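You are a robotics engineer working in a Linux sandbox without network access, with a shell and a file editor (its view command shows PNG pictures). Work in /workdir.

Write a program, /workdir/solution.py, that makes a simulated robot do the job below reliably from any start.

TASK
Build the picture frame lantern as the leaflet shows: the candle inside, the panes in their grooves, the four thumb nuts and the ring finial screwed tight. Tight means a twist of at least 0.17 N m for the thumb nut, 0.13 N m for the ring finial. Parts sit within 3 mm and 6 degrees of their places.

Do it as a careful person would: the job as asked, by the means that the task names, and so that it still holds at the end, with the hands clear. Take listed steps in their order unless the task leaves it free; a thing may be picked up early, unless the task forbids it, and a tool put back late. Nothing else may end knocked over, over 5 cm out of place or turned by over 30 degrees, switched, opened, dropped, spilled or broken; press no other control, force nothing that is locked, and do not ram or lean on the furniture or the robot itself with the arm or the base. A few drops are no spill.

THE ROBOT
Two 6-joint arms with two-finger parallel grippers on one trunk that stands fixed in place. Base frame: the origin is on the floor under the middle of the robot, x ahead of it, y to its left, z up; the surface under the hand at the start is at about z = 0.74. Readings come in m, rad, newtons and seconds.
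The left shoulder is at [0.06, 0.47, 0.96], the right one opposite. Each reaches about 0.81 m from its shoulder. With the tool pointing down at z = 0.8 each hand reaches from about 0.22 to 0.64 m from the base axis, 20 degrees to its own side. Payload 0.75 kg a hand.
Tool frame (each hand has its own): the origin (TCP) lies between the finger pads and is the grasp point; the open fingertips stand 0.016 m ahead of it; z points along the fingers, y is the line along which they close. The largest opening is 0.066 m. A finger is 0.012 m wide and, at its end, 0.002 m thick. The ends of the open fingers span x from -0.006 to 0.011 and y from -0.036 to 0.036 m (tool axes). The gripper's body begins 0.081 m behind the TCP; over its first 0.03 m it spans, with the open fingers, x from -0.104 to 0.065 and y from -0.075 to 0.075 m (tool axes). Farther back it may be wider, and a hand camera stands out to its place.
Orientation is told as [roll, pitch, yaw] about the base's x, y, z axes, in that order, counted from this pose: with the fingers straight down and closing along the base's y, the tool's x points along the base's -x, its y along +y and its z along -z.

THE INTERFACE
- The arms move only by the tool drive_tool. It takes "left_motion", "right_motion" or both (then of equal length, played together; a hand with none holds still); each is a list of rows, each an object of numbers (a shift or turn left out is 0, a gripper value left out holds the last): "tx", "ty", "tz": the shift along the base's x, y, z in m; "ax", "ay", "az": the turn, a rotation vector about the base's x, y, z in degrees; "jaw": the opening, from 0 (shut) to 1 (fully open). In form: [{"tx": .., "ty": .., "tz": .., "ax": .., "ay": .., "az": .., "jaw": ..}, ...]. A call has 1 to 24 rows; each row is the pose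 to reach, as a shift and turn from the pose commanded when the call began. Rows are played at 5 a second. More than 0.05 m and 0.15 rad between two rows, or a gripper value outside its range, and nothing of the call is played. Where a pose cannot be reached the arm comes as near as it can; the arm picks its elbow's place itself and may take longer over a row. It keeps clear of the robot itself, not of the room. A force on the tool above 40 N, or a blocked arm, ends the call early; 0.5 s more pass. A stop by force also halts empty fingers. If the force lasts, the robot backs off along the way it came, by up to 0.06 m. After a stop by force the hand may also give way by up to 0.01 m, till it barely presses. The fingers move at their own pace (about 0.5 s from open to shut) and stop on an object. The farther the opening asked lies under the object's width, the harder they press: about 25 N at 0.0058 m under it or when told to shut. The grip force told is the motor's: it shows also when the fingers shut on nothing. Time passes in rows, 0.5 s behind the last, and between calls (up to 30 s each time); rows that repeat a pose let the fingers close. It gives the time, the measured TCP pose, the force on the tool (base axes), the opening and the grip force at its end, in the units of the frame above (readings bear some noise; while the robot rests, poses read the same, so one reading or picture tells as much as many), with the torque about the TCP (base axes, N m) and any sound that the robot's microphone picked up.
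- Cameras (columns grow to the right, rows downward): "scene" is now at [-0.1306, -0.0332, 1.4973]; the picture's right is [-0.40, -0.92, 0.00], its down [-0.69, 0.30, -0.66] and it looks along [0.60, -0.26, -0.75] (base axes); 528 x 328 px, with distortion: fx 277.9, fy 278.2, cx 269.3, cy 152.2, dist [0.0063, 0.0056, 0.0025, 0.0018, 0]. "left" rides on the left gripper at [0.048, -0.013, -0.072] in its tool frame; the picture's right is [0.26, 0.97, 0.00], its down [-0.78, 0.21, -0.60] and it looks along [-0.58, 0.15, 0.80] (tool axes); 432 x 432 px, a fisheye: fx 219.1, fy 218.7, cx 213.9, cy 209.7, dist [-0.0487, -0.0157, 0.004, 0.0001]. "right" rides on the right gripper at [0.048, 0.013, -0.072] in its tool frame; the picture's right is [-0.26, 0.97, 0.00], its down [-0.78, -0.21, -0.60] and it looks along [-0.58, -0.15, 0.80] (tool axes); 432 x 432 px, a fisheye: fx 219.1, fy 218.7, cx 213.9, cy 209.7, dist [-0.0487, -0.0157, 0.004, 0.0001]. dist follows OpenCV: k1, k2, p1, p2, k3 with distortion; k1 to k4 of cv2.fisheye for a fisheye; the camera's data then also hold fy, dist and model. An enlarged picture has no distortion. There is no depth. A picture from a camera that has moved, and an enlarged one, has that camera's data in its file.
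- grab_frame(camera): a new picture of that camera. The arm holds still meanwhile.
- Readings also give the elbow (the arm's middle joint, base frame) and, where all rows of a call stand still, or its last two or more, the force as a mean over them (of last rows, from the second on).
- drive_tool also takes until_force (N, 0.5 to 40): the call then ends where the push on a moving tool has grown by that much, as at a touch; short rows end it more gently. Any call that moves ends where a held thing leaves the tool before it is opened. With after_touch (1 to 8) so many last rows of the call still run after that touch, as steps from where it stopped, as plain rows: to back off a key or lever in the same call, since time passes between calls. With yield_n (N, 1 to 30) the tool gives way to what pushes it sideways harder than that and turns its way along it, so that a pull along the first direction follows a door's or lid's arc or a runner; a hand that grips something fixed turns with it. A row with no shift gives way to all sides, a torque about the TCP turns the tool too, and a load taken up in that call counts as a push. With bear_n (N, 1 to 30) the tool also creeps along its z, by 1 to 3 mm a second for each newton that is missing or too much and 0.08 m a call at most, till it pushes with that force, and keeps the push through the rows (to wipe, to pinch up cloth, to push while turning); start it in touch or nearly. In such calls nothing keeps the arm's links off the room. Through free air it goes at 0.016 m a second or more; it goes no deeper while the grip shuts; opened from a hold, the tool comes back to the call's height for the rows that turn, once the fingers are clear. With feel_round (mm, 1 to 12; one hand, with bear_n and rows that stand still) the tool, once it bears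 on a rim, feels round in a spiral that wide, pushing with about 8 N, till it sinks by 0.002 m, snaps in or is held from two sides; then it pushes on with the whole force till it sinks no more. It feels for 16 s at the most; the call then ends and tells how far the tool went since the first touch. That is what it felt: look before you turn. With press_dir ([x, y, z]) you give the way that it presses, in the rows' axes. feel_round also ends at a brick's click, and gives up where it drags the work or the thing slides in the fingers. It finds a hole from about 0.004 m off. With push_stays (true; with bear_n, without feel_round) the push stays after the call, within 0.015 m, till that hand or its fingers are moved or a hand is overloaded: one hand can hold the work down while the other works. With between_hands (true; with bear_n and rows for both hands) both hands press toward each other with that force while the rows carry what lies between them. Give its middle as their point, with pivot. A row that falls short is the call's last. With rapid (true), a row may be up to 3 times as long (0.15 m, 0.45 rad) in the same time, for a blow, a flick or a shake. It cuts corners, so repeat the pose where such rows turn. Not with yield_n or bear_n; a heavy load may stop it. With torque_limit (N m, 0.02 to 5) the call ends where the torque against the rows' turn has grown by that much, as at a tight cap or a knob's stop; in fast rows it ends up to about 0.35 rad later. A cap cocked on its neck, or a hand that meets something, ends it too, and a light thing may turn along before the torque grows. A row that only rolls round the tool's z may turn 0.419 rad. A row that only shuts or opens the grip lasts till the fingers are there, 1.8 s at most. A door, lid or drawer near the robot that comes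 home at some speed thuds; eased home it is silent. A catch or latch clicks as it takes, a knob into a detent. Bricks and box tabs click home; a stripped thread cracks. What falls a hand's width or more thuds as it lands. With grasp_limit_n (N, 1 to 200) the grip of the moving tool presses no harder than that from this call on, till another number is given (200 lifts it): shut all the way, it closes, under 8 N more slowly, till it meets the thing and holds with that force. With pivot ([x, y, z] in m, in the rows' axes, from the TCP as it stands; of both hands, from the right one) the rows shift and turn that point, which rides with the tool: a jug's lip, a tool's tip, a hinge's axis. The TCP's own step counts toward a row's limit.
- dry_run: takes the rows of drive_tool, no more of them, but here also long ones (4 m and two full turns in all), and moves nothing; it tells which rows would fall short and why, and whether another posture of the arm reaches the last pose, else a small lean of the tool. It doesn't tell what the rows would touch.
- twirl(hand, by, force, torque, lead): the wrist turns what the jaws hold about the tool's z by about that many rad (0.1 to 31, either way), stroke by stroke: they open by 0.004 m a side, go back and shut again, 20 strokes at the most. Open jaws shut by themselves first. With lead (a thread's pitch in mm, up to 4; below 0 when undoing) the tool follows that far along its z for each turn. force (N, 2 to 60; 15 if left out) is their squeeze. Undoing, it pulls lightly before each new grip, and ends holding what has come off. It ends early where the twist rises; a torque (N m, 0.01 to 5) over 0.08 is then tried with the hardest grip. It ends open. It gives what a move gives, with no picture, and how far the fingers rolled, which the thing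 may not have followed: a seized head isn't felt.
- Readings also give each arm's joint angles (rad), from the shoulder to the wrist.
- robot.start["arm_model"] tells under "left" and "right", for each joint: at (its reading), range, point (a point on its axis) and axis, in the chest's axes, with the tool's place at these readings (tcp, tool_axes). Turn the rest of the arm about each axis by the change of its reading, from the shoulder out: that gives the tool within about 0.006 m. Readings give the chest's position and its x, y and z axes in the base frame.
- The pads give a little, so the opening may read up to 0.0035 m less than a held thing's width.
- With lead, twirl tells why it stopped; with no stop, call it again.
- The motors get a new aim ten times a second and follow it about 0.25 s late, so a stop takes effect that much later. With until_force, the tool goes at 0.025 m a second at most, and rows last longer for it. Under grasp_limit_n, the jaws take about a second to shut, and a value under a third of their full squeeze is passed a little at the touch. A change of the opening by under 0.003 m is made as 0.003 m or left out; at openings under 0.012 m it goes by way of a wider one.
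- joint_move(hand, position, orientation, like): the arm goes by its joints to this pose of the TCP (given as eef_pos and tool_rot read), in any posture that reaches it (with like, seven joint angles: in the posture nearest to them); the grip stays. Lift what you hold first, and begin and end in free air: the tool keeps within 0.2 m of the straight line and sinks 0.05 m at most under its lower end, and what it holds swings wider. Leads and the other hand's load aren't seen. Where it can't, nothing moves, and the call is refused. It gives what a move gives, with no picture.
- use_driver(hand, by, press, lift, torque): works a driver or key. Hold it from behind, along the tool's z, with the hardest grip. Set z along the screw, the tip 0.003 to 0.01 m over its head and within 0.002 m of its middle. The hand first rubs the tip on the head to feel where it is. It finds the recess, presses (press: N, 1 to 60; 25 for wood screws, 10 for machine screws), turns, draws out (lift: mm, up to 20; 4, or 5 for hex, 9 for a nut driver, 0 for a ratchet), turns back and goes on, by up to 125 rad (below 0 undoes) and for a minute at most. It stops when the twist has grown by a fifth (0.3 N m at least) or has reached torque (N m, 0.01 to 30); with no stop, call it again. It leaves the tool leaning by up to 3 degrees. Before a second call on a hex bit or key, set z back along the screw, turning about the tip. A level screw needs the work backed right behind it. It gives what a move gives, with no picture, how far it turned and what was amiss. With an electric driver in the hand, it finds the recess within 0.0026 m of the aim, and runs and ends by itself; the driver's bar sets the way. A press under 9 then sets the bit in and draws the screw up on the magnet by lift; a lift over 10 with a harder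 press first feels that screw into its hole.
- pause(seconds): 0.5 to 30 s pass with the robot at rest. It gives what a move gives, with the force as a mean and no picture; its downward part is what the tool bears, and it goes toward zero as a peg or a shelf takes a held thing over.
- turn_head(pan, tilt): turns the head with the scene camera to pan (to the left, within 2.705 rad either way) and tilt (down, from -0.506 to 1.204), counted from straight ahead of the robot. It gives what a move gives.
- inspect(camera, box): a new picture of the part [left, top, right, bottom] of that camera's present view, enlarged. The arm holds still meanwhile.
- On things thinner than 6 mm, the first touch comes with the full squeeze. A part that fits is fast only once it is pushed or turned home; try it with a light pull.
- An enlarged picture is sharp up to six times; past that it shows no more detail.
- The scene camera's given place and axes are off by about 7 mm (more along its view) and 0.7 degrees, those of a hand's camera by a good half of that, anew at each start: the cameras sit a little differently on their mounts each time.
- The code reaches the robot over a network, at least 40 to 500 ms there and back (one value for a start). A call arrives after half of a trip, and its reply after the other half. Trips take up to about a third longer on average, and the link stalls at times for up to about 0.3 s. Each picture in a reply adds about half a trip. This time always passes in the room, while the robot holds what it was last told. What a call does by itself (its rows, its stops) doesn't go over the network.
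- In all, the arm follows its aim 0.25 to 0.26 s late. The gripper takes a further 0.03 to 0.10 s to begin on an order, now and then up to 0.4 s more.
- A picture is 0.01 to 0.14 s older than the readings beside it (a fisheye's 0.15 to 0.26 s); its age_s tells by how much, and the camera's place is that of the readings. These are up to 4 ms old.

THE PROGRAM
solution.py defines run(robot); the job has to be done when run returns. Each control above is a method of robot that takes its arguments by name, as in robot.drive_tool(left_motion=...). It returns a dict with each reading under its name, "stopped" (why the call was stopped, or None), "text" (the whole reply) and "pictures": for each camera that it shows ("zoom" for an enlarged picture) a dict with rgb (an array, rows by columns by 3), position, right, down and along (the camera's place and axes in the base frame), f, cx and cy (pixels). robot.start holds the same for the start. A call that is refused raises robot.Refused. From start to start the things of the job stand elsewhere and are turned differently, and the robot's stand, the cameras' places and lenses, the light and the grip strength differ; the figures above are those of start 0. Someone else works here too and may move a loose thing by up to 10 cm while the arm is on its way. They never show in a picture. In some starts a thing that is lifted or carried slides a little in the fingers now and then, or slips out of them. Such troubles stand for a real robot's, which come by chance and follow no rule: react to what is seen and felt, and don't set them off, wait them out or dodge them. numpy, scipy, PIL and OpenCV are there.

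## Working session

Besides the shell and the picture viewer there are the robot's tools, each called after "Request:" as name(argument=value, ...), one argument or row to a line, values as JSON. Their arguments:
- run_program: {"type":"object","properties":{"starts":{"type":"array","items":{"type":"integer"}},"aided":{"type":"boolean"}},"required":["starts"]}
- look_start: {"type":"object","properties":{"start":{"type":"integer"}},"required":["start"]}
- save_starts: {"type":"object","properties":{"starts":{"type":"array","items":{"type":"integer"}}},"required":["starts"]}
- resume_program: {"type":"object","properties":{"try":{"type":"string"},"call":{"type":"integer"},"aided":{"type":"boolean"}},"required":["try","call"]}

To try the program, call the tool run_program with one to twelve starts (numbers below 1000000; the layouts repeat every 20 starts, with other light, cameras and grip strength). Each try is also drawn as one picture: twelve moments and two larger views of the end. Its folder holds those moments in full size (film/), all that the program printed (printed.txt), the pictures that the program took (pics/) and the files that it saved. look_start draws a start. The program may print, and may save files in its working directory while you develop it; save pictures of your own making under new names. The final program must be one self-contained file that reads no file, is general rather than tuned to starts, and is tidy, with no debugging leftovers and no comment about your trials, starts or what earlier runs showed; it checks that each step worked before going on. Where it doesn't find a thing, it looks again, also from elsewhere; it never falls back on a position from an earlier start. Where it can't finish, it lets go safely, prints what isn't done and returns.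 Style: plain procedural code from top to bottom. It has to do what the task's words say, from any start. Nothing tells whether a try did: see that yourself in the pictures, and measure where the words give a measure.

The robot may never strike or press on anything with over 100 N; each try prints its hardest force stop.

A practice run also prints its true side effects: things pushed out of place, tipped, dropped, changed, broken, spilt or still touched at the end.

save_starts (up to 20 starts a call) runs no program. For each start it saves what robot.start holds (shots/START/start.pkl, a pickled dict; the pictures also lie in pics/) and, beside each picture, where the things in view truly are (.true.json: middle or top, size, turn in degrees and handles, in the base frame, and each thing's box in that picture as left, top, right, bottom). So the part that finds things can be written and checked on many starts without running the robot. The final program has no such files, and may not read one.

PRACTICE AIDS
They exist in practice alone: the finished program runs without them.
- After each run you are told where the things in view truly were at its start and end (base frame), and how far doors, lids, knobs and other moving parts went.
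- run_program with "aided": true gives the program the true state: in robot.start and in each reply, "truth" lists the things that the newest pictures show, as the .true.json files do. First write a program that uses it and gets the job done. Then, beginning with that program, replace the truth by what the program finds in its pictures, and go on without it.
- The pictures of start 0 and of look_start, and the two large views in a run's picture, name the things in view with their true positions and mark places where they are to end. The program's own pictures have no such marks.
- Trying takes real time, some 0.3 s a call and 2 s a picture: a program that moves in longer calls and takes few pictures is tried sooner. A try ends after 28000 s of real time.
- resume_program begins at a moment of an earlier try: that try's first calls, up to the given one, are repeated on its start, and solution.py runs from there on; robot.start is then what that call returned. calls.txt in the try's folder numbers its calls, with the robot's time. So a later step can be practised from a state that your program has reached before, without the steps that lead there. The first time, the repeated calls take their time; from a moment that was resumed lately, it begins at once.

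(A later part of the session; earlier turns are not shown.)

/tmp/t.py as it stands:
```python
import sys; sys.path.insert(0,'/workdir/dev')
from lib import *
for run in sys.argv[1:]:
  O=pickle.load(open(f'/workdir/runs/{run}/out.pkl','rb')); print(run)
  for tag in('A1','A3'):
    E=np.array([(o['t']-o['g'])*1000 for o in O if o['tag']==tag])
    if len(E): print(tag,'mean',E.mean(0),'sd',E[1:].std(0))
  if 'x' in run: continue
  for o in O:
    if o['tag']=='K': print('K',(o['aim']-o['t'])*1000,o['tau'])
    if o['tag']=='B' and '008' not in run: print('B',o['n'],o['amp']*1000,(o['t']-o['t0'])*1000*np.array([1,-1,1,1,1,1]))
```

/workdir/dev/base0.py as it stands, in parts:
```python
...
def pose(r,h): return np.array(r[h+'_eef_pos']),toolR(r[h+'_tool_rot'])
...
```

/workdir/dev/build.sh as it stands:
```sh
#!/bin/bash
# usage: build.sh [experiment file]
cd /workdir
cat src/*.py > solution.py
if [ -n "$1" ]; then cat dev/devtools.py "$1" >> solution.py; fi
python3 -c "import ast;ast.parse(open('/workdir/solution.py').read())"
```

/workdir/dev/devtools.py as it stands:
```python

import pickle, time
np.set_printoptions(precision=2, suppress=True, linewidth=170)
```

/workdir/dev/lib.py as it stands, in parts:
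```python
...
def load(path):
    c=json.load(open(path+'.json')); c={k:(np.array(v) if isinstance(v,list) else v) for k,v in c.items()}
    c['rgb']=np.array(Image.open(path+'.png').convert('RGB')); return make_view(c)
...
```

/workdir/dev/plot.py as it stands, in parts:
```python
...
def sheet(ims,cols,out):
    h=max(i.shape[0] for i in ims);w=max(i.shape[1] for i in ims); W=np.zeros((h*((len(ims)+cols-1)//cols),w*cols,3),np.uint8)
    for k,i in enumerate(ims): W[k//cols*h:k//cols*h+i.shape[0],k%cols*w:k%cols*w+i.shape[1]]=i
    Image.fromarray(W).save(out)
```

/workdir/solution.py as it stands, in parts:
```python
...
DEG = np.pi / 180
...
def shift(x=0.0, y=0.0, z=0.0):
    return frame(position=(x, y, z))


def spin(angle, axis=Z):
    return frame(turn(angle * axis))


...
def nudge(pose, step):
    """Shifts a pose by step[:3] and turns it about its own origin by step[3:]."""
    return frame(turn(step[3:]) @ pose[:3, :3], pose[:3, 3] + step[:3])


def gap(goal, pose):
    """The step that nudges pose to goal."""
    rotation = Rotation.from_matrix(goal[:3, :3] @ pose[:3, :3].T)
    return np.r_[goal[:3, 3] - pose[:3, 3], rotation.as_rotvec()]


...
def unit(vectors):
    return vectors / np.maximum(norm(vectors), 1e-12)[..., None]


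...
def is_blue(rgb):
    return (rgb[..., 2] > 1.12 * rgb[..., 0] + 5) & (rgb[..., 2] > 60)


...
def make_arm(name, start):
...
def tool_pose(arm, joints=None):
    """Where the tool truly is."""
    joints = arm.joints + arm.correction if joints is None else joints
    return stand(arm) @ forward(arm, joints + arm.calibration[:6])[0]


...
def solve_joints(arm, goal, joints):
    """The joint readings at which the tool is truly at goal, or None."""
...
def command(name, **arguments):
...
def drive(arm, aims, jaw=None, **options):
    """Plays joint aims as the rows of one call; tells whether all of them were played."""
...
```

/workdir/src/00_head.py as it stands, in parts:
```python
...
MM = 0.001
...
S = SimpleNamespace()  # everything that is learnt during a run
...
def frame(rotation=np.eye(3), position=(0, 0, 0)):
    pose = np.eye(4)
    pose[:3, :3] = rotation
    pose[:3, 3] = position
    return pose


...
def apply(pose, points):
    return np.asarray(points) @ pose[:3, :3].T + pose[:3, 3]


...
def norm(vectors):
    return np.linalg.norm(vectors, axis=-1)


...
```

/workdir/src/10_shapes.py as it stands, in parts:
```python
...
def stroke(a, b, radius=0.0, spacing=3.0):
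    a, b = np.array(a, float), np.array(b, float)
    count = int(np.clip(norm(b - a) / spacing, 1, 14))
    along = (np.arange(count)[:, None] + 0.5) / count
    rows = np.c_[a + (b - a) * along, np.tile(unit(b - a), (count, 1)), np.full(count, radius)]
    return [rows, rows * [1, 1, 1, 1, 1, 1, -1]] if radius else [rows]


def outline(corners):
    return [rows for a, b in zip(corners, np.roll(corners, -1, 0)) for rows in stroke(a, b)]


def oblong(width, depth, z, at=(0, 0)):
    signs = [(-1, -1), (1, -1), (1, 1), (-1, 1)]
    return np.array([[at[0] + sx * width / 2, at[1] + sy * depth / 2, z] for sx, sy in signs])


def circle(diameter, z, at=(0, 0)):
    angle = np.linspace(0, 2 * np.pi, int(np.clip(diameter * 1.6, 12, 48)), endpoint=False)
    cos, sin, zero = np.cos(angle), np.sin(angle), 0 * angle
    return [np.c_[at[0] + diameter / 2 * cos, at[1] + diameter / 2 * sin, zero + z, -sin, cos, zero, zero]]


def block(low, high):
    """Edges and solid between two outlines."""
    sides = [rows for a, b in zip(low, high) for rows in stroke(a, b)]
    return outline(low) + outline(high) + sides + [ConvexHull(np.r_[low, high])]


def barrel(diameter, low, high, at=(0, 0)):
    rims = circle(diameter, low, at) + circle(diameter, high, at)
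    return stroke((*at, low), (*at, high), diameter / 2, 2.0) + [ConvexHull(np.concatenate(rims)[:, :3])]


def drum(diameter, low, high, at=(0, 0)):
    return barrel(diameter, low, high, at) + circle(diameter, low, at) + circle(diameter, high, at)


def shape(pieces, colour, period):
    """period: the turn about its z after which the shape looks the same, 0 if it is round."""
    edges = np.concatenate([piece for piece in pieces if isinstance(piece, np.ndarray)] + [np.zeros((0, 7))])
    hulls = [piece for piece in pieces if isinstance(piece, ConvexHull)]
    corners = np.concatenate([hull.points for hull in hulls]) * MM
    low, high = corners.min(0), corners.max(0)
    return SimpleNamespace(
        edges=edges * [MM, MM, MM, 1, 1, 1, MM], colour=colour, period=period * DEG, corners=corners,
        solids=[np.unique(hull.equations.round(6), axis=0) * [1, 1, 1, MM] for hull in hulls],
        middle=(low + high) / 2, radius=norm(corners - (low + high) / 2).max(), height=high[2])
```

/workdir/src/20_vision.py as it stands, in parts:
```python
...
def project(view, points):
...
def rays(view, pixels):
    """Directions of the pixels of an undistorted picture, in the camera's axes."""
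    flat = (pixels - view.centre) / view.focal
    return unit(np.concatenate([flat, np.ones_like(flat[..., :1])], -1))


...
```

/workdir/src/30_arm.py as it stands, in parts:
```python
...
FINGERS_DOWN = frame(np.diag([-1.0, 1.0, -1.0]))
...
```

```bash
cd /workdir; python3 /tmp/t.py 009_start2 009_start4; cat dev/plot.py dev/mont.py dev/prep6.py; ls /tmp/*.pkl
```

```text
009_start2
A1 mean [ 3.86  0.55 -4.66 -5.52 -1.84  5.9 ] sd [1.95 2.43 2.34 1.36 2.23 3.09]
A3 mean [ 7.54 -3.7   0.82 -5.41 -5.06  9.28] sd [1.49 1.17 1.51 1.09 1.53 2.11]
K [-3.33  1.81 -2.74 11.35 -4.1  -7.23] [-0.32 -0.21  0.45 -0.19  0.44  0.02]
K [ -7.04  -5.21  -8.64  10.73   2.29 -10.35] [ 0.03  0.5   0.65 -0.    0.3   0.03]
K [-2.7   0.86 -4.49 13.02  6.6  -6.53] [-0.12 -0.07 -0.12 -0.03 -0.08 -0.02]
K [-6.67 -6.31 -9.89  7.3   4.86 -9.8 ] [-0.12  0.65  0.71 -0.01  0.21  0.05]
B 1 5.0 [-0.42 -1.91 -1.18  0.18  8.4  -0.31]
B 1 -5.0 [-0.16 -2.04 -0.37 -1.31  3.17 -0.44]
B 1 8.0 [-0.16 -0.37  0.84  3.57  7.45 -0.02]
B 1 -8.0 [-3.47 -1.61 -0.09 -2.97 -0.12 -4.52]
B 1 11.0 [-0.28 -0.23  0.39  2.13  1.83 -0.22]
B 1 -11.0 [-6.06 -5.   -1.13 -3.33 -0.13 -6.  ]
B 1 14.0 [-0.23 -0.05 -0.18  2.23  8.04 -0.44]
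B 1 -14.0 [-8.26 -3.99 -0.27  0.74 -1.21 -6.95]
B 1 18.0 [2.78 0.3  7.83 5.62 5.05 3.67]
B 1 -18.0 [-10.46  -3.74  -2.24  -1.27   0.78 -10.2 ]
B 3 5.0 [ 0.43 -0.03  0.31 -0.28  8.94  0.43]
B 3 -5.0 [-4.04 -0.59 -0.28 -3.27  0.25 -4.12]
B 3 8.0 [ 0.   -0.07  4.73 -0.91  5.58 -0.32]
B 3 -8.0 [-8.56 -3.94 -0.52 -3.2   0.21 -6.61]
B 3 11.0 [-0.11 -0.19  7.45  3.81  1.02 -0.19]
B 3 -11.0 [-7.62 -3.43  0.15 -0.44 -1.72 -6.43]
B 3 14.0 [ 2.21 -2.67 -2.58  4.13 10.48  1.25]
B 3 -14.0 [-8.13 -7.97 -1.58 -0.75 -4.35 -7.98]
B 3 18.0 [ 0.04  0.02  5.38  4.08  3.12 -0.47]
B 3 -18.0 [ -9.46 -11.65  -1.86  -1.58  -1.71  -7.39]
B 16 5.0 [ 0.11  0.02  0.39  0.94  8.59 -0.33]
B 16 -5.0 [-4.71 -0.6  -1.31 -3.43  2.47 -4.64]
B 16 8.0 [ 0.15  0.15  3.1  -1.09  7.55  0.11]
B 16 -8.0 [-6.87 -7.4  -2.97 -3.62 -0.87 -5.08]
B 16 11.0 [-0.08  0.78  5.75  0.26  6.75 -0.26]
B 16 -11.0 [-7.83 -2.3  -0.82  0.22 -1.25 -6.34]
009_start4
A1 mean [ 2.89  1.42  0.76 -1.25 -6.44  6.51] sd [2.26 0.77 3.41 1.96 3.3  2.01]
A3 mean [ 5.28 -0.89  3.02 -2.06 -5.25  7.76] sd [0.51 1.42 1.9  0.85 1.06 1.95]
K [ 0.59 -1.64  0.66  4.17  1.21 -0.15] [ 0.53 -0.31  0.04  0.23  0.19 -0.01]
K [-3.54 -9.08 -6.68  5.35  1.76 -3.66] [0.05 0.05 0.26 0.03 0.21 0.  ]
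K [ 0.82 -2.97 -0.78  4.7   5.01 -0.17] [ 0.03 -0.55 -0.55  0.04 -0.16  0.01]
K [-3.88 -9.8  -7.02  6.04  2.64 -4.04] [ 0.26  0.57  0.48  0.11  0.11 -0.03]
B 1 5.0 [ 0.61 -0.09  2.61  0.19  0.1  -0.13]
B 1 -5.0 [-0.01 -0.05  0.16  0.03 -0.14  0.03]
B 1 8.0 [ 0.45 -0.2   3.58  4.59 -0.91  0.03]
B 1 -8.0 [-0.85 -0.11  0.23 -0.01 -2.26 -0.07]
B 1 11.0 [ 2.61  0.06  1.13  3.87 -1.    0.52]
B 1 -11.0 [-6.03 -7.34 -1.79 -0.34 -2.81 -2.39]
B 1 14.0 [ 3.47 -0.23  5.51  5.5   1.99  2.94]
B 1 -14.0 [-4.23 -3.91  0.11  1.16 -4.21 -3.88]
B 1 18.0 [ 2.08 -0.05  7.93  6.55  5.11  3.51]
B 1 -18.0 [-1.85 -4.82 -1.41 -0.3  -1.32 -3.55]
B 3 5.0 [ 0.89 -0.19  3.24  2.88  2.09  0.02]
B 3 -5.0 [-2.11  0.32  0.91 -0.22 -4.72  0.02]
B 3 8.0 [ 1.7  -0.17  4.04  6.4   3.53 -0.02]
B 3 -8.0 [-4.91 -3.84 -2.11 -0.16  2.09 -2.61]
B 3 11.0 [ 1.43 -0.41  3.49  6.42  4.24  1.04]
B 3 -11.0 [-4.01 -4.9  -0.91 -0.26 -3.38 -3.25]
B 3 14.0 [ 5.11  0.12 10.56  3.34 -0.59  4.82]
B 3 -14.0 [-4.85 -3.98 -0.01 -0.17 -2.1  -3.36]
B 3 18.0 [ 1.44  6.07 14.43  4.63 -0.6   0.63]
B 3 -18.0 [-2.85 -9.54 -3.95  0.34  0.22 -2.84]
B 16 5.0 [2.39 0.47 4.72 3.49 0.94 0.48]
B 16 -5.0 [-0.65 -0.61 -0.4   2.51 -3.33 -0.35]
B 16 8.0 [1.49 0.33 2.41 7.   4.47 0.2 ]
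B 16 -8.0 [-3.71 -3.26 -3.01  0.11 -1.25 -2.6 ]
B 16 11.0 [ 6.95  0.7   5.04 -0.04  4.77  3.38]
B 16 -11.0 [-4.   -7.1  -3.39  1.36 -2.37 -2.41]
import numpy as np, cv2
from PIL import Image
COL=[(0,0,220),(230,120,0),(220,0,0),(0,150,0),(150,0,150),(0,0,0)]
def panel(series,title='',w=480,h=260):
    im=np.full((h,w,3),255,np.uint8)
    S=[(np.arange(len(s)),np.asarray(s,float),'l') if not isinstance(s,tuple) else s for s in series]
    X=np.concatenate([s[0] for s in S]);Y=np.concatenate([s[1] for s in S]); x0,x1,y0,y1=X.min(),X.max()+1e-9,np.nanmin(Y),np.nanmax(Y)+1e-9
    f=lambda x,y:(int(45+(x-x0)/(x1-x0)*(w-55)),int(h-15-(y-y0)/(y1-y0)*(h-35)))
    for y in np.linspace(y0,y1,5): cv2.line(im,f(x0,y),f(x1,y),(220,220,220)); cv2.putText(im,f'{y:.4g}',(0,f(x0,y)[1]+4),0,0.35,(0,0,0))
    cv2.putText(im,f'{title} x:{x0:.4g}..{x1:.4g}',(50,12),0,0.45,(0,0,0))
    for k,(x,y,m) in enumerate(S):
        P=[f(a,b) for a,b in zip(x,y)]
        if m=='l': cv2.polylines(im,[np.array(P)],False,COL[k%6],1,cv2.LINE_AA)
        else:
            for p in P: cv2.circle(im,p,2,COL[k%6],-1)
    return im
def sheet(ims,cols,out):
    h=max(i.shape[0] for i in ims);w=max(i.shape[1] for i in ims); W=np.zeros((h*((len(ims)+cols-1)//cols),w*cols,3),np.uint8)
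    for k,i in enumerate(ims): W[k//cols*h:k//cols*h+i.shape[0],k%cols*w:k%cols*w+i.shape[1]]=i
    Image.fromarray(W).save(out)
import sys
from PIL import Image
def mont(files,out,cols=2,scale=1.0):
    ims=[Image.open(f).convert('RGB') for f in files]
    ims=[i.resize((int(i.width*scale),int(i.height*scale)),Image.LANCZOS) for i in ims]
    w=max(i.width for i in ims);h=max(i.height for i in ims)
    rows=(len(ims)+cols-1)//cols
    W=Image.new('RGB',(w*cols,h*rows))
    for k,i in enumerate(ims): W.paste(i,((k%cols)*w,(k//cols)*h))
    W.save(out)
if __name__=='__main__':
    mont(sys.argv[4:],sys.argv[1],int(sys.argv[2]),float(sys.argv[3]))
from lib import *
L=pickle.load(open('/workdir/runs/006_start2/log.pkl','rb'))
groups=[]
for d in L:
    c,p=list(d['pictures'].items())[0]
    if d['tag'] in('raw','gr_r'): groups.append([])
    v=make_view(p); v.tag=d['tag']; v.state=d['state']; groups[-1].append(v)
for g in groups:
    Zs=[v for v in g if v.fisheye is None]
    if Zs:
        pts=[grid_points(v) for v in Zs]; g[0].pts=(np.concatenate([p[0] for p in pts]),np.concatenate([p[1] for p in pts]),np.mean([v.focal[0] for v in Zs]))
for it in range(5):
    acc=np.zeros((2,200)); cnt=np.zeros((2,200))
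    for k,g in enumerate(groups):
        if not hasattr(g[0],'pts'): continue
        f=fit_grid(*g[0].pts,g[0].told,True)
        if f is None:
            if it==0: print(k,'none')
            continue
        for v in g: v.pose=f.pose
        np.add.at(acc,(f.axis,f.line),f.miss); np.add.at(cnt,(f.axis,f.line),1)
        if it==4: print(k,[v.tag for v in g[2:4]],gap(f.pose,g[0].told)*1000,len(f.miss),round(f.miss.std()*1000,3))
    S.misprint+=acc/(cnt+50)
for g in groups:
    if hasattr(g[0],'pts'): del g[0].pts
pickle.dump((groups,S.misprint),open('/tmp/g6.pkl','wb'))
/tmp/g6.pkl
```

View /workdir/start0/pics/000_scene.png

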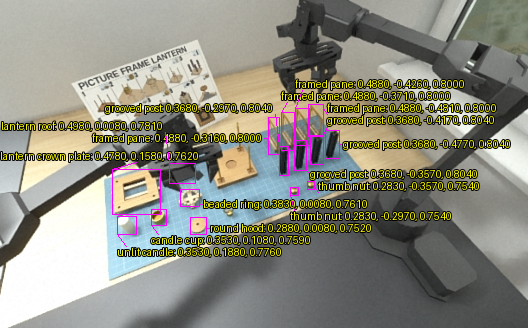

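```bash
cd /workdir; cat > /tmp/t.py <<'E'
import sys; sys.path.insert(0,'/workdir/dev')
from lib import *
G,S.misprint=pickle.load(open('/tmp/g6.pkl','rb'))
ims=[]
for k in range(23,len(G)):
    g=G[k]; print(k,[(v.tag,v.rgb.shape[:2],round(v.focal[0])) for v in g], g[0].pose[:3,3].round(3))
    s=g[0].state
    print({n:s[n] for n in s if 'eef' in n or 'rot' in n or 'width' in n})
    ims+=[v.rgb.astype(np.uint8) for v in g[:2]]
sheet(ims,5,'/tmp/a.png')
E
rm -f /tmp/a.png; python3 /tmp/t.py
```

```text
23 [('raw', (432, 432), 219), ('wide', (432, 432), 215)] [0.34 0.11 0.99]
{'left_eef_pos': [0.3001, 0.0589, 0.9303], 'left_tool_rot': [-0.693, 0.009, -1.558], 'left_grip_width': 0.0661, 'right_eef_pos': [0.3507, -0.6202, 1.049], 'right_tool_rot': [0.007, -0.002, -0.001], 'right_grip_width': 0.0661}
24 [('gr_r', (432, 432), 215), ('gr_raw', (432, 432), 219)] [ 0.23 -0.15  1.01]
{'left_eef_pos': [0.3001, 0.058, 0.9304], 'left_tool_rot': [-0.691, 0.007, -1.56], 'left_grip_width': 0.0661, 'right_eef_pos': [0.2797, -0.165, 0.9411], 'right_tool_rot': [-0.03, 0.007, -0.002], 'right_grip_width': 0.0661}
25 [('raw', (432, 432), 219), ('gr_l2', (432, 432), 406)] [0.33 0.11 0.99]
{'left_eef_pos': [0.3001, 0.058, 0.9304], 'left_tool_rot': [-0.691, 0.007, -1.56], 'left_grip_width': 0.0661, 'right_eef_pos': [0.2797, -0.165, 0.9411], 'right_tool_rot': [-0.03, 0.007, -0.002], 'right_grip_width': 0.0661}
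26 [('gr_r', (432, 432), 215), ('gr_raw', (432, 432), 219)] [ 0.27 -0.21  1.02]
{'left_eef_pos': [0.3001, 0.0577, 0.9304], 'left_tool_rot': [-0.691, 0.005, -1.56], 'left_grip_width': 0.0661, 'right_eef_pos': [0.2777, -0.1617, 0.9444], 'right_tool_rot': [0.023, 0.005, 1.572], 'right_grip_width': 0.0661}
27 [('raw', (432, 432), 219), ('gr_l2', (432, 432), 407)] [0.33 0.11 0.99]
{'left_eef_pos': [0.3001, 0.0577, 0.9304], 'left_tool_rot': [-0.691, 0.005, -1.56], 'left_grip_width': 0.0661, 'right_eef_pos': [0.2777, -0.1617, 0.9444], 'right_tool_rot': [0.023, 0.005, 1.572], 'right_grip_width': 0.0661}
28 [('gr_r', (432, 432), 215), ('gr_raw', (432, 432), 219)] [ 0.27 -0.21  1.02]
{'left_eef_pos': [0.3003, 0.0573, 0.9305], 'left_tool_rot': [-0.691, 0.005, -1.562], 'left_grip_width': 0.0661, 'right_eef_pos': [0.2787, -0.1622, 0.9452], 'right_tool_rot': [0.017, 0.006, 1.573], 'right_grip_width': 0.0193}
29 [('raw', (432, 432), 219), ('gr_l2', (432, 432), 406)] [0.33 0.11 0.99]
{'left_eef_pos': [0.3003, 0.0573, 0.9305], 'left_tool_rot': [-0.691, 0.005, -1.562], 'left_grip_width': 0.0661, 'right_eef_pos': [0.2787, -0.1622, 0.9452], 'right_tool_rot': [0.017, 0.006, 1.573], 'right_grip_width': 0.0193}
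30 [('gr_r', (432, 432), 215), ('gr_raw', (432, 432), 219)] [ 0.29 -0.11  1.02]
{'left_eef_pos': [0.3002, 0.057, 0.9302], 'left_tool_rot': [-0.693, 0.005, -1.562], 'left_grip_width': 0.0661, 'right_eef_pos': [0.2793, -0.1631, 0.9493], 'right_tool_rot': [-0.011, -0.037, -1.564], 'right_grip_width': 0.0}
31 [('raw', (432, 432), 219), ('gr_l2', (432, 432), 405)] [0.33 0.11 0.99]
{'left_eef_pos': [0.3002, 0.057, 0.9302], 'left_tool_rot': [-0.693, 0.005, -1.562], 'left_grip_width': 0.0661, 'right_eef_pos': [0.2793, -0.1631, 0.9493], 'right_tool_rot': [-0.011, -0.037, -1.564], 'right_grip_width': 0.0}
32 [('gr_r', (432, 432), 215), ('gr_raw', (432, 432), 219)] [ 0.23 -0.14  1.02]
{'left_eef_pos': [0.3001, 0.0569, 0.93], 'left_tool_rot': [-0.693, 0.005, -1.564], 'left_grip_width': 0.0661, 'right_eef_pos': [0.2809, -0.1613, 0.9451], 'right_tool_rot': [-0.021, -0.003, -0.004], 'right_grip_width': 0.0}
33 [('raw', (432, 432), 219), ('gr_l2', (432, 432), 404)] [0.33 0.11 0.99]
{'left_eef_pos': [0.3001, 0.0569, 0.93], 'left_tool_rot': [-0.693, 0.005, -1.564], 'left_grip_width': 0.0661, 'right_eef_pos': [0.2809, -0.1613, 0.9451], 'right_tool_rot': [-0.021, -0.003, -0.004], 'right_grip_width': 0.0}
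```

View /tmp/a.png

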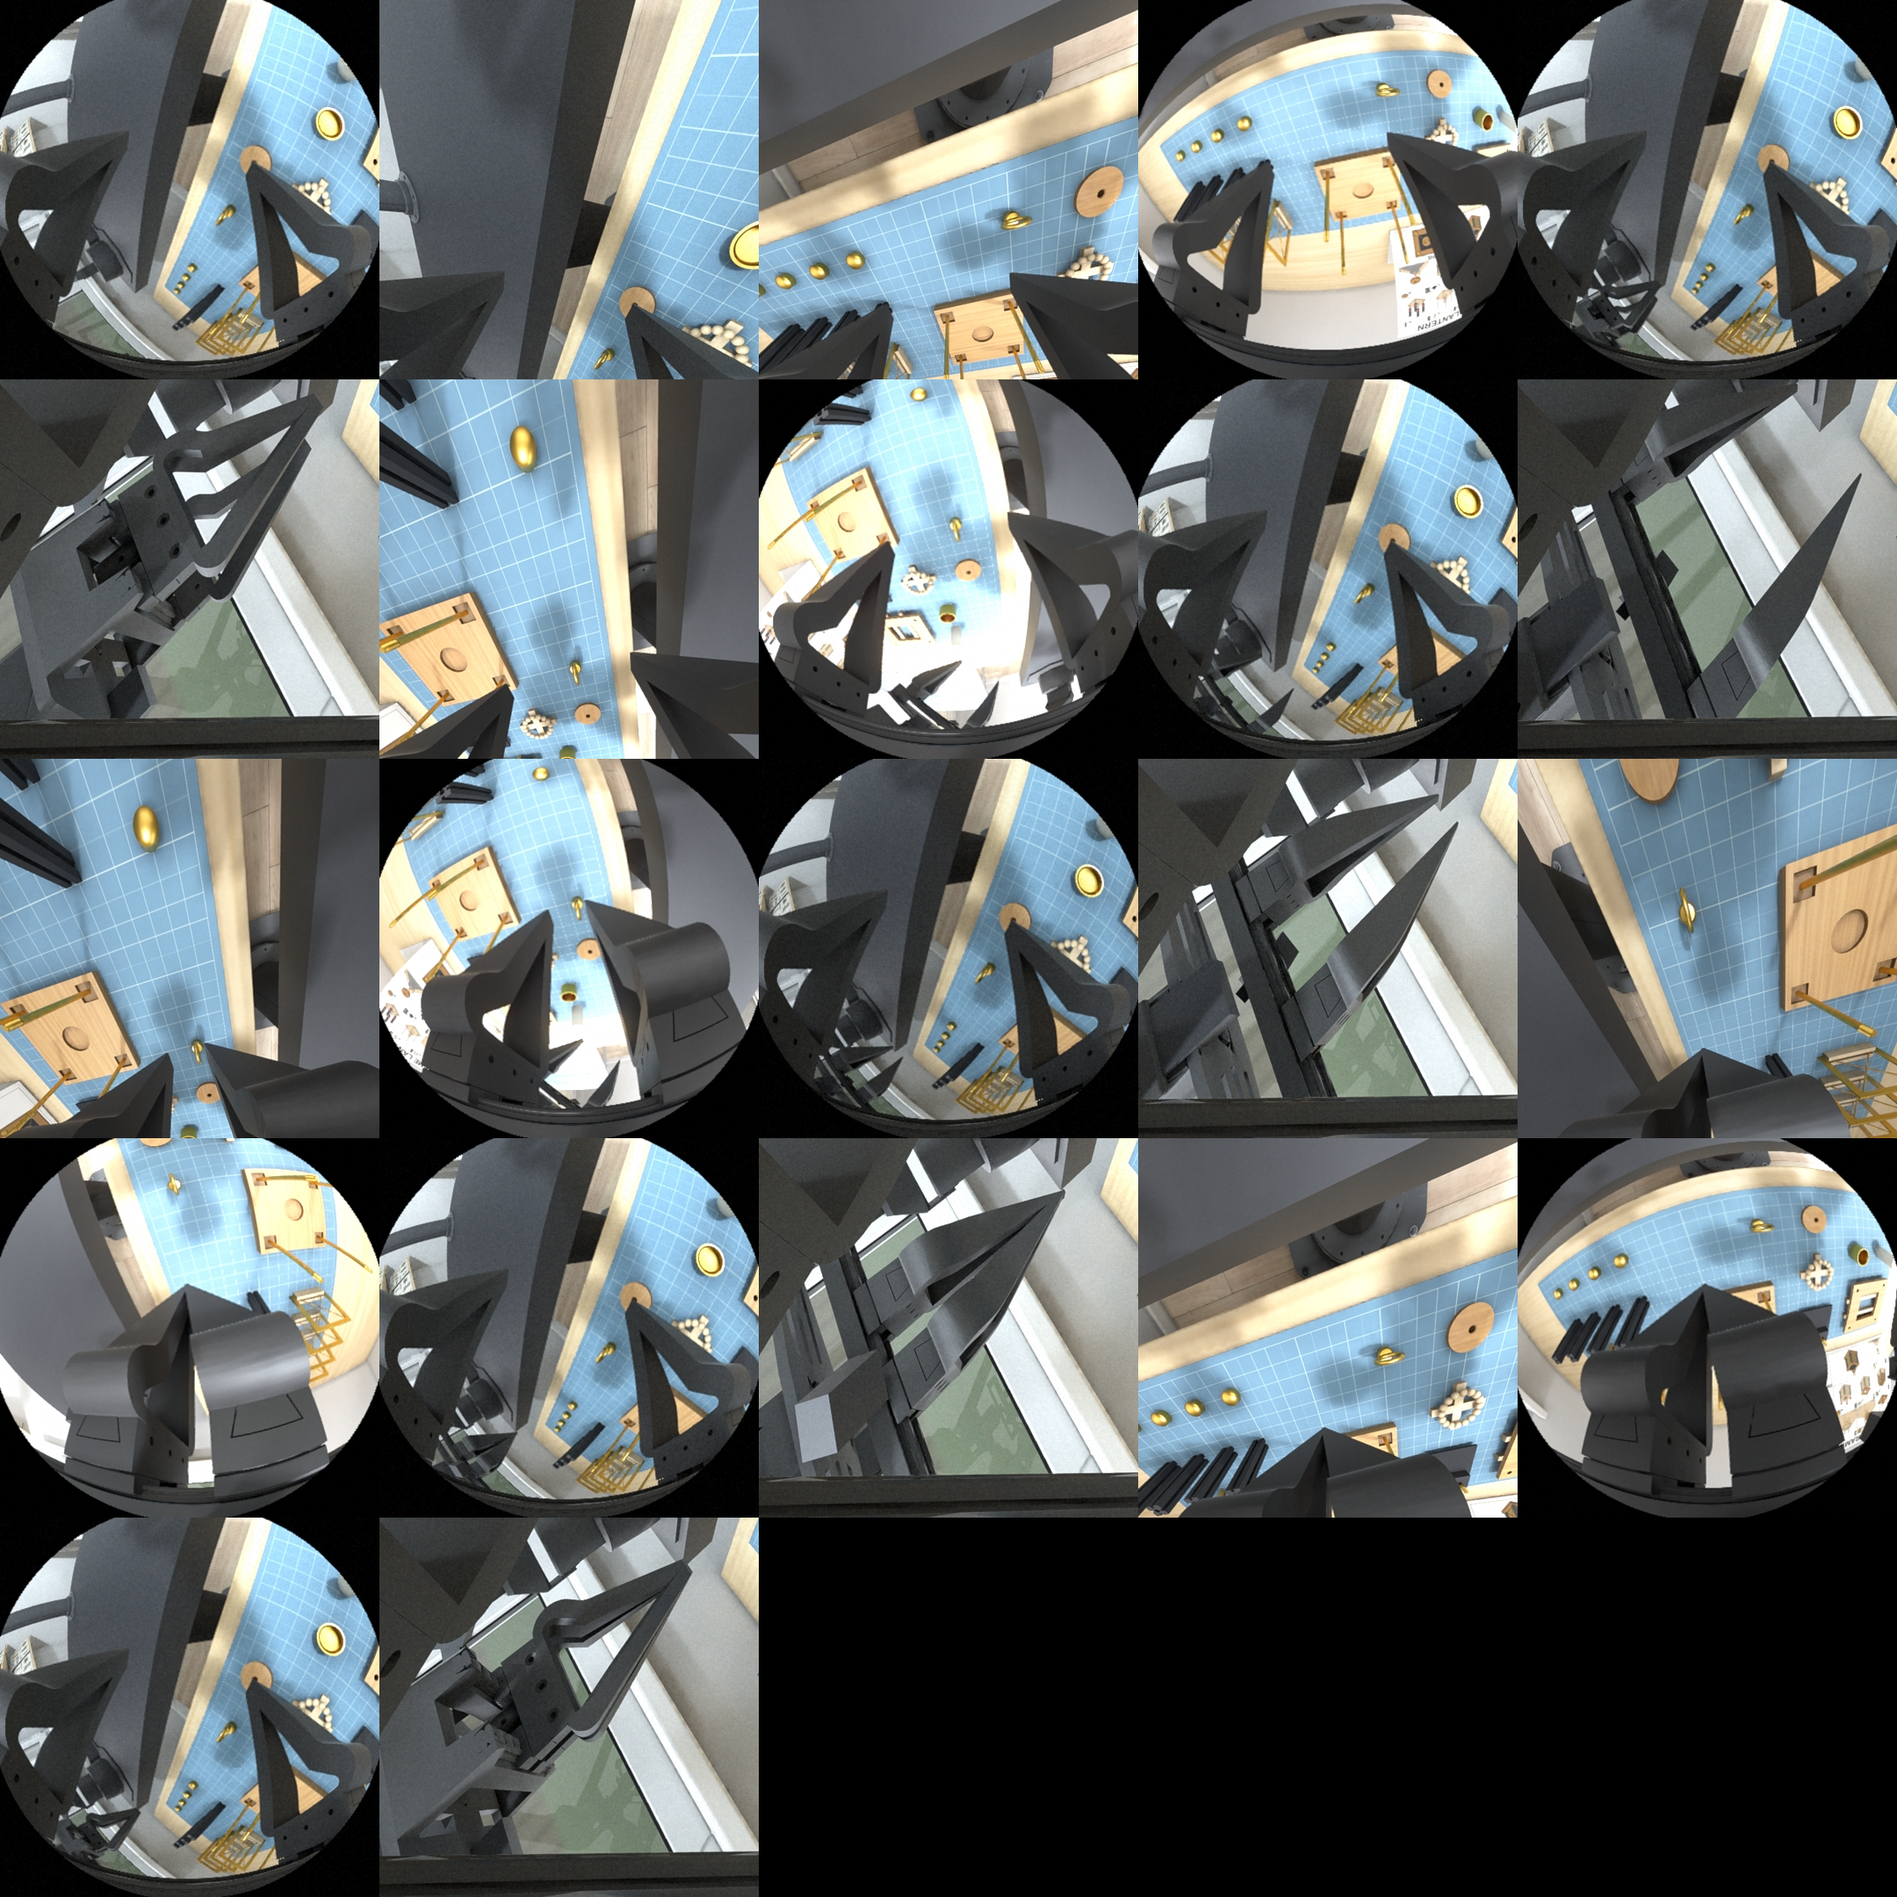

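```bash
cd /workdir; cat > /tmp/t.py <<'E'
import sys; sys.path.insert(0,'/workdir/dev')
from lib import *
G,S.misprint=pickle.load(open('/tmp/g6.pkl','rb'))
def tool(s,n): return frame(Rotation.from_euler('xyz',s[n+'_tool_rot']).as_matrix(),s[n+'_eef_pos'])@FINGERS_DOWN
ims=[]
def draw(v,T,plane,val,tip,tippx):
    v.pose=v.told
    # shift the tool so that the tip lands on its pixel
    if tippx is not None:
        p=apply(T,np.array(tip)*MM); d=norm(p-v.pose[:3,3]); r=v.pose[:3,:3]@rays(v,np.array(tippx,float)); T=T.copy(); T[:3,3]+=v.pose[:3,3]+r*d-p
    im=cv2.resize((255*(v.rgb/255)**0.6).astype(np.uint8),None,fx=2,fy=2,interpolation=cv2.INTER_CUBIC)
    def P(a,z):
        q=[a,val,z] if plane=='x' else [val,a,z]
        return tuple((project(v,apply(T,np.array(q)*MM))*2).astype(int))
    for a in range(-100,101,20):
        cv2.line(im,P(a,-180),P(a,20),(255,0,0) if a==0 else (255,255,0),1); cv2.putText(im,str(a),P(a,-20),0,0.5,(255,0,0),1)
    for z in range(-180,21,20):
        cv2.line(im,P(-100,z),P(100,z),(255,0,0) if z==0 else (255,255,0),1); cv2.putText(im,str(z),P(-20,z),0,0.5,(0,0,255),1)
    return im
for k,plane,val,tip,px in((33,'x',0,(0,0,16),(353,58)),(31,'y',0,(0,0,16),(346,63))):
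    v=G[k][1]; ims.append(draw(v,tool(v.state,'right'),plane,val,tip,px))
sheet(ims,2,'/tmp/a.png')
E
rm -f /tmp/a.png; python3 /tmp/t.py
```

```text
(no output)
```

View /tmp/a.png

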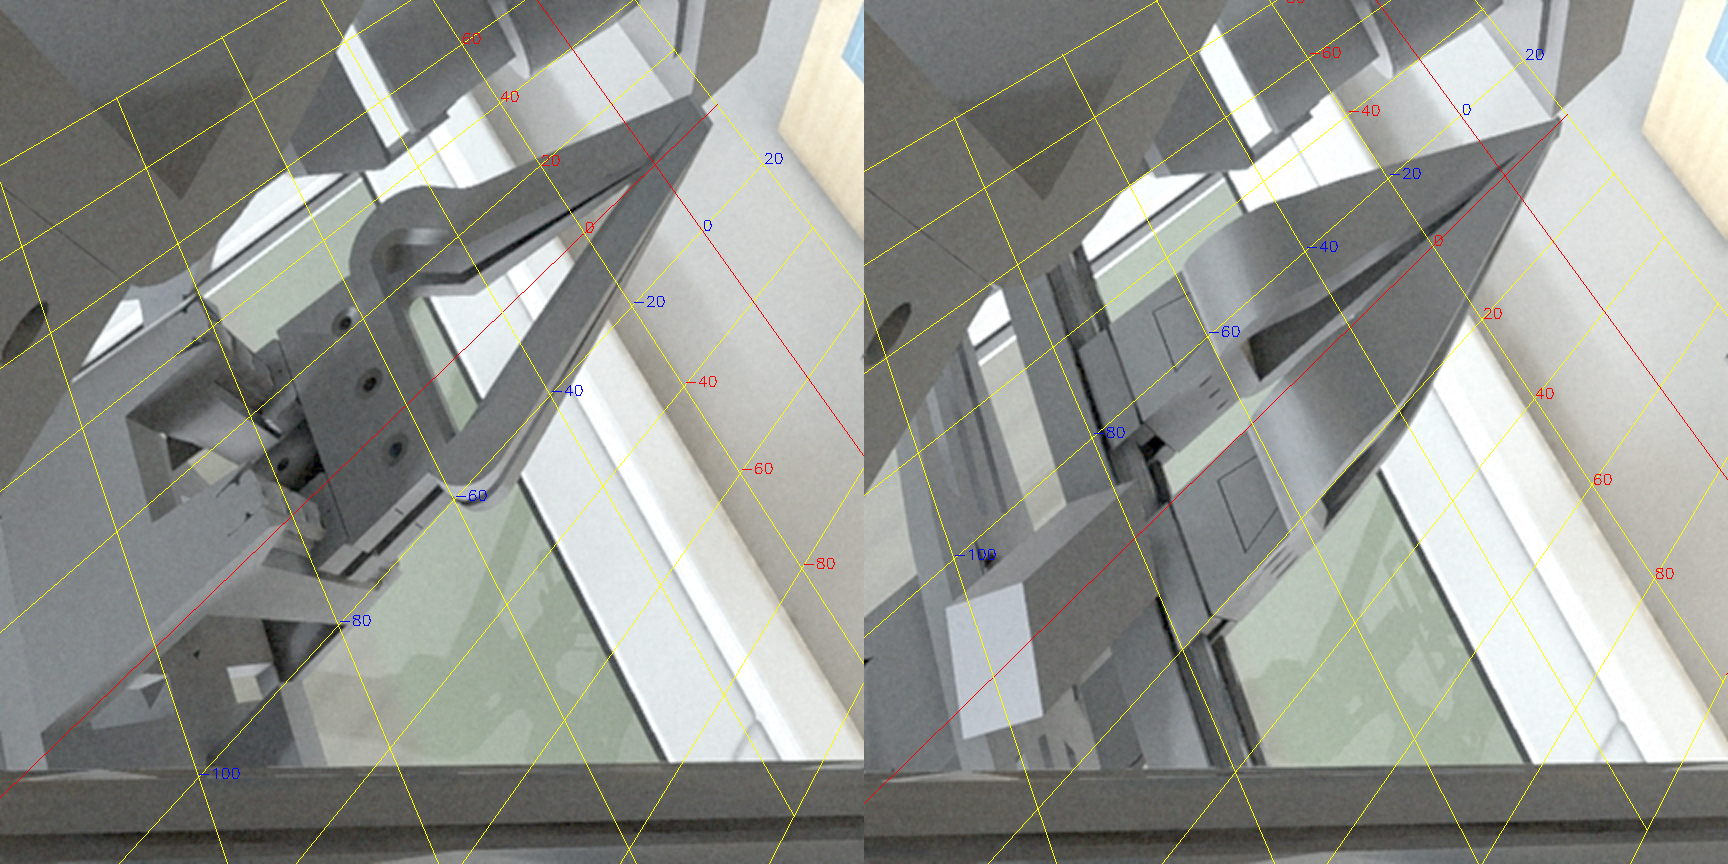

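```bash
cd /workdir; python3 - <<'E'
import re
s=open('src/10_shapes.py').read()
i=s.index('def shape(')
s=s[:i]+'''def slab(width, depth, low, high, at=(0, 0)):
    return [ConvexHull(np.r_[oblong(width, depth, low, at), oblong(width, depth, high, at)])]


def ball(centre, radius, tangents):
    rows = [[*centre, *tangent, side * radius] for tangent in tangents for side in (1, -1)]
    return [np.array(rows), ConvexHull(centre + radius * unit(np.r_[np.eye(3), -np.eye(3), CUBE]))]


def shape(pieces):
    edges = np.concatenate([piece for piece in pieces if isinstance(piece, np.ndarray)] + [np.zeros((0, 7))])
    hulls = [piece for piece in pieces if isinstance(piece, ConvexHull)]
    corners = np.concatenate([hull.points for hull in hulls]) * MM
    inner = [(hull.points[::len(hull.points) // 7 | 1] + hull.points.mean(0)) / 2 * MM for hull in hulls]
    low, high = corners.min(0), corners.max(0)
    return SimpleNamespace(
        edges=edges * [MM, MM, MM, 1, 1, 1, MM], corners=corners, inner=np.concatenate(inner),
        hulls=[hull.points * MM for hull in hulls],
        solids=[np.unique(hull.equations.round(6), axis=0) * [1, 1, 1, MM] for hull in hulls],
        middle=(low + high) / 2, radius=norm(corners - (low + high) / 2).max(), height=high[2])


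# ---------------------------------------------------------------- the kit

CUBE = np.r_[oblong(2, 2, -1), oblong(2, 2, 1)]
RODS = oblong(100, 100, 0)[:, :2]


def base_shape():
    pieces = block(oblong(136, 136, 0), oblong(136, 136, 18)) + circle(37.5, 18)
    for at in RODS:
        pieces += outline(oblong(21.2, 21.2, 18, at)) + barrel(5.8, 19, 131, at) + barrel(6, 134, 144, at)
    return shape(pieces)


def ring_shape():
    tangents = unit(np.array([X, Y, Z, X + Y, X - Y]))
    return shape([piece for angle in np.arange(16) * np.pi / 8
                  for piece in ball(apply(spin(angle), [24.4, 0, 4.85]), 4.85, tangents)])


def post_shape():
    quarter = np.array([[2.2, -9.85, 0], [9.85, -9.85, 0], [9.85, -2.2, 0], [6, -2.2, 0], [6, 2.2, 0]])
    foot = np.concatenate([apply(spin(k * np.pi / 2), quarter) for k in range(4)])
    pieces = outline(foot + 116 * Z) + circle(7, 116) + slab(19.7, 19.7, 0, 116)
    for k, corner in enumerate(foot):
        pieces += stroke(corner, corner + 116 * Z) if k % 5 < 3 else []
        pieces += stroke(corner, foot[k + 1]) if k % 5 < 2 else []
    return shape(pieces)


def pane_shape():
    pieces = slab(86.6, 2.8, 0, 8.4) + slab(86.6, 2.8, 99.6, 108)
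    for side in (1, -1):
        pieces += slab(8.4, 2.8, 0, 108, (39.1 * side, 0))
        for x, z in ((43.3, 54), (34.9, 45.6)):
            pieces += outline(oblong(2 * x, 2 * z, 1.4 * side)[:, [0, 2, 1]] + 54 * Z)
    return shape(pieces)


def crown_shape():
    pieces = [piece for width in (128, 68) for z in (0, 8) for piece in outline(oblong(width, width, z))]
    for side in (49, -49):
        pieces += slab(30, 128, 0, 8, (side, 0)) + slab(128, 30, 0, 8, (0, side))
    return shape(pieces + [piece for at in RODS for piece in circle(7.4, 8, at)])


def roof_shape():
    levels = [oblong(80, 80, 7), oblong(80, 80, 11), oblong(28, 28, 35), oblong(28, 28, 49)]
    pieces = [piece for low, high in zip(levels, levels[1:]) for piece in block(low, high)]
    return shape(pieces + barrel(6, 50, 69) + slab(66, 66, 0, 7))


def finial_shape():
    pieces = drum(18, 0, 12)
    for angle in np.arange(24) * np.pi / 12:
        pieces += ball(29.2 * Z + apply(spin(angle, Y), 14.4 * X), 2.4, [apply(spin(angle, Y), Z)])
    return shape(pieces)


def kind(name, form, count, period, colour, heights=(0,)):
    """period: the turn after which it looks the same, 0 if it is round. heights: what it may stand on."""
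    return SimpleNamespace(name=name, form=form, count=count, period=period * DEG, colour=colour,
                           heights=np.array(heights) * MM)


BASE = kind("base", base_shape(), 1, 90, "warm")
CROWN = kind("crown plate", crown_shape(), 1, 90, "warm", (12, 0))
ROOF = kind("roof", roof_shape(), 1, 90, "dark")
POST = kind("post", post_shape(), 4, 90, "dark")
PANE = kind("pane", pane_shape(), 4, 180, "warm")
RING = kind("beaded ring", ring_shape(), 1, 22.5, "warm", (10, 0))
CANDLE = kind("candle", shape(drum(28, 0, 59)), 1, 0, "warm")
HOOD = kind("hood", shape(drum(46, 0, 8) + circle(7, 12)), 1, 0, "warm")
CUP = kind("candle cup", shape(drum(36, 0, 26) + circle(31.5, 26)), 1, 0, "warm")
FINIAL = kind("ring finial", finial_shape(), 1, 180, "warm")
NUT = kind("thumb nut", shape(drum(22, 0, 13)), 4, 0, "warm")
KINDS = [BASE, CROWN, ROOF, POST, PANE, RING, CANDLE, HOOD, CUP, FINIAL, NUT]
'''
open('src/10_shapes.py','w').write(s)
E
cat > dev/e3.py <<'E'
def rough(arm,goal,hold=1):
    a=tool_pose(arm,arm.aim); d=gap(goal,a); n=int(max(norm(d[:3])/0.04,norm(d[3:])/0.13))+1; q=arm.aim; Q=[]
    for i in range(1,n+1): q=solve_joints(arm,nudge(a,d*i/n),q); Q.append(q)
    Q+=[q]*hold
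    for k in range(0,len(Q),24): drive(arm,Q[k:k+24])
def run(robot):
    S.robot=robot
    S.arms=L,R=[make_arm(n,robot.start) for n in('left','right')]
    for arm,s in ((L,1),(R,-1)):
        p=tool_pose(arm); p[2,3]=max(p[2,3],1.05); rough(arm,p)
        rough(arm,shift(0.32,0.47*s,1.05)@FINGERS_DOWN)
    command('turn_head',pan=-0.2,tilt=0.95)
    out=[command('grab_frame',camera='scene')['pictures']['scene']]
    rgb=out[0]['rgb'].astype(np.float32); lab,n=ndimage.label(ndimage.binary_closing(is_blue(rgb),iterations=2)); m=lab==np.bincount(lab[lab>0]).argmax()
    r,c=np.nonzero(m); print(c.min(),c.max(),r.min(),r.max())
    W,H=(c.max()-c.min()+20)/3,(r.max()-r.min()+45)/3
    W=max(W,H*528/328);H=W*328/528
    for i in range(3):
        for j in range(3):
            l=(c.min()+c.max())/2+(i-1.5)*W; t=r.max()+6+(j-3)*H
            out.append(command('inspect',camera='scene',box=[int(l-1),int(t-1),int(l+W+2),int(t+H+2)])['pictures']['zoom'])
    pickle.dump(out,open('scene.pkl','wb'))
E
dev/build.sh dev/e3.py; python3 -c "
import time;t=time.time()
exec(open('solution.py').read());print(time.time()-t,[(k.name,len(k.form.edges),len(k.form.inner)) for k in KINDS])
import pickle;s=pickle.load(open('shots/0/start.pkl','rb'));print(s['arm_model']['right']['range'])"
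```

```text
0.4143648147583008 [('base', 448, 72), ('crown plate', 272, 32), ('roof', 370, 40), ('post', 224, 8), ('pane', 224, 32), ('beaded ring', 160, 80), ('candle', 116, 7), ('hood', 116, 8), ('candle cup', 170, 8), ('ring finial', 116, 127), ('thumb nut', 82, 7)]
[[-3.05433, 3.05433], [-1.81514, 1.22173], [0.0, 0.0], [0.03491, 3.10669], [-3.05433, 3.05433], [-1.8326, 2.19911], [-3.05433, 3.05433]]
```

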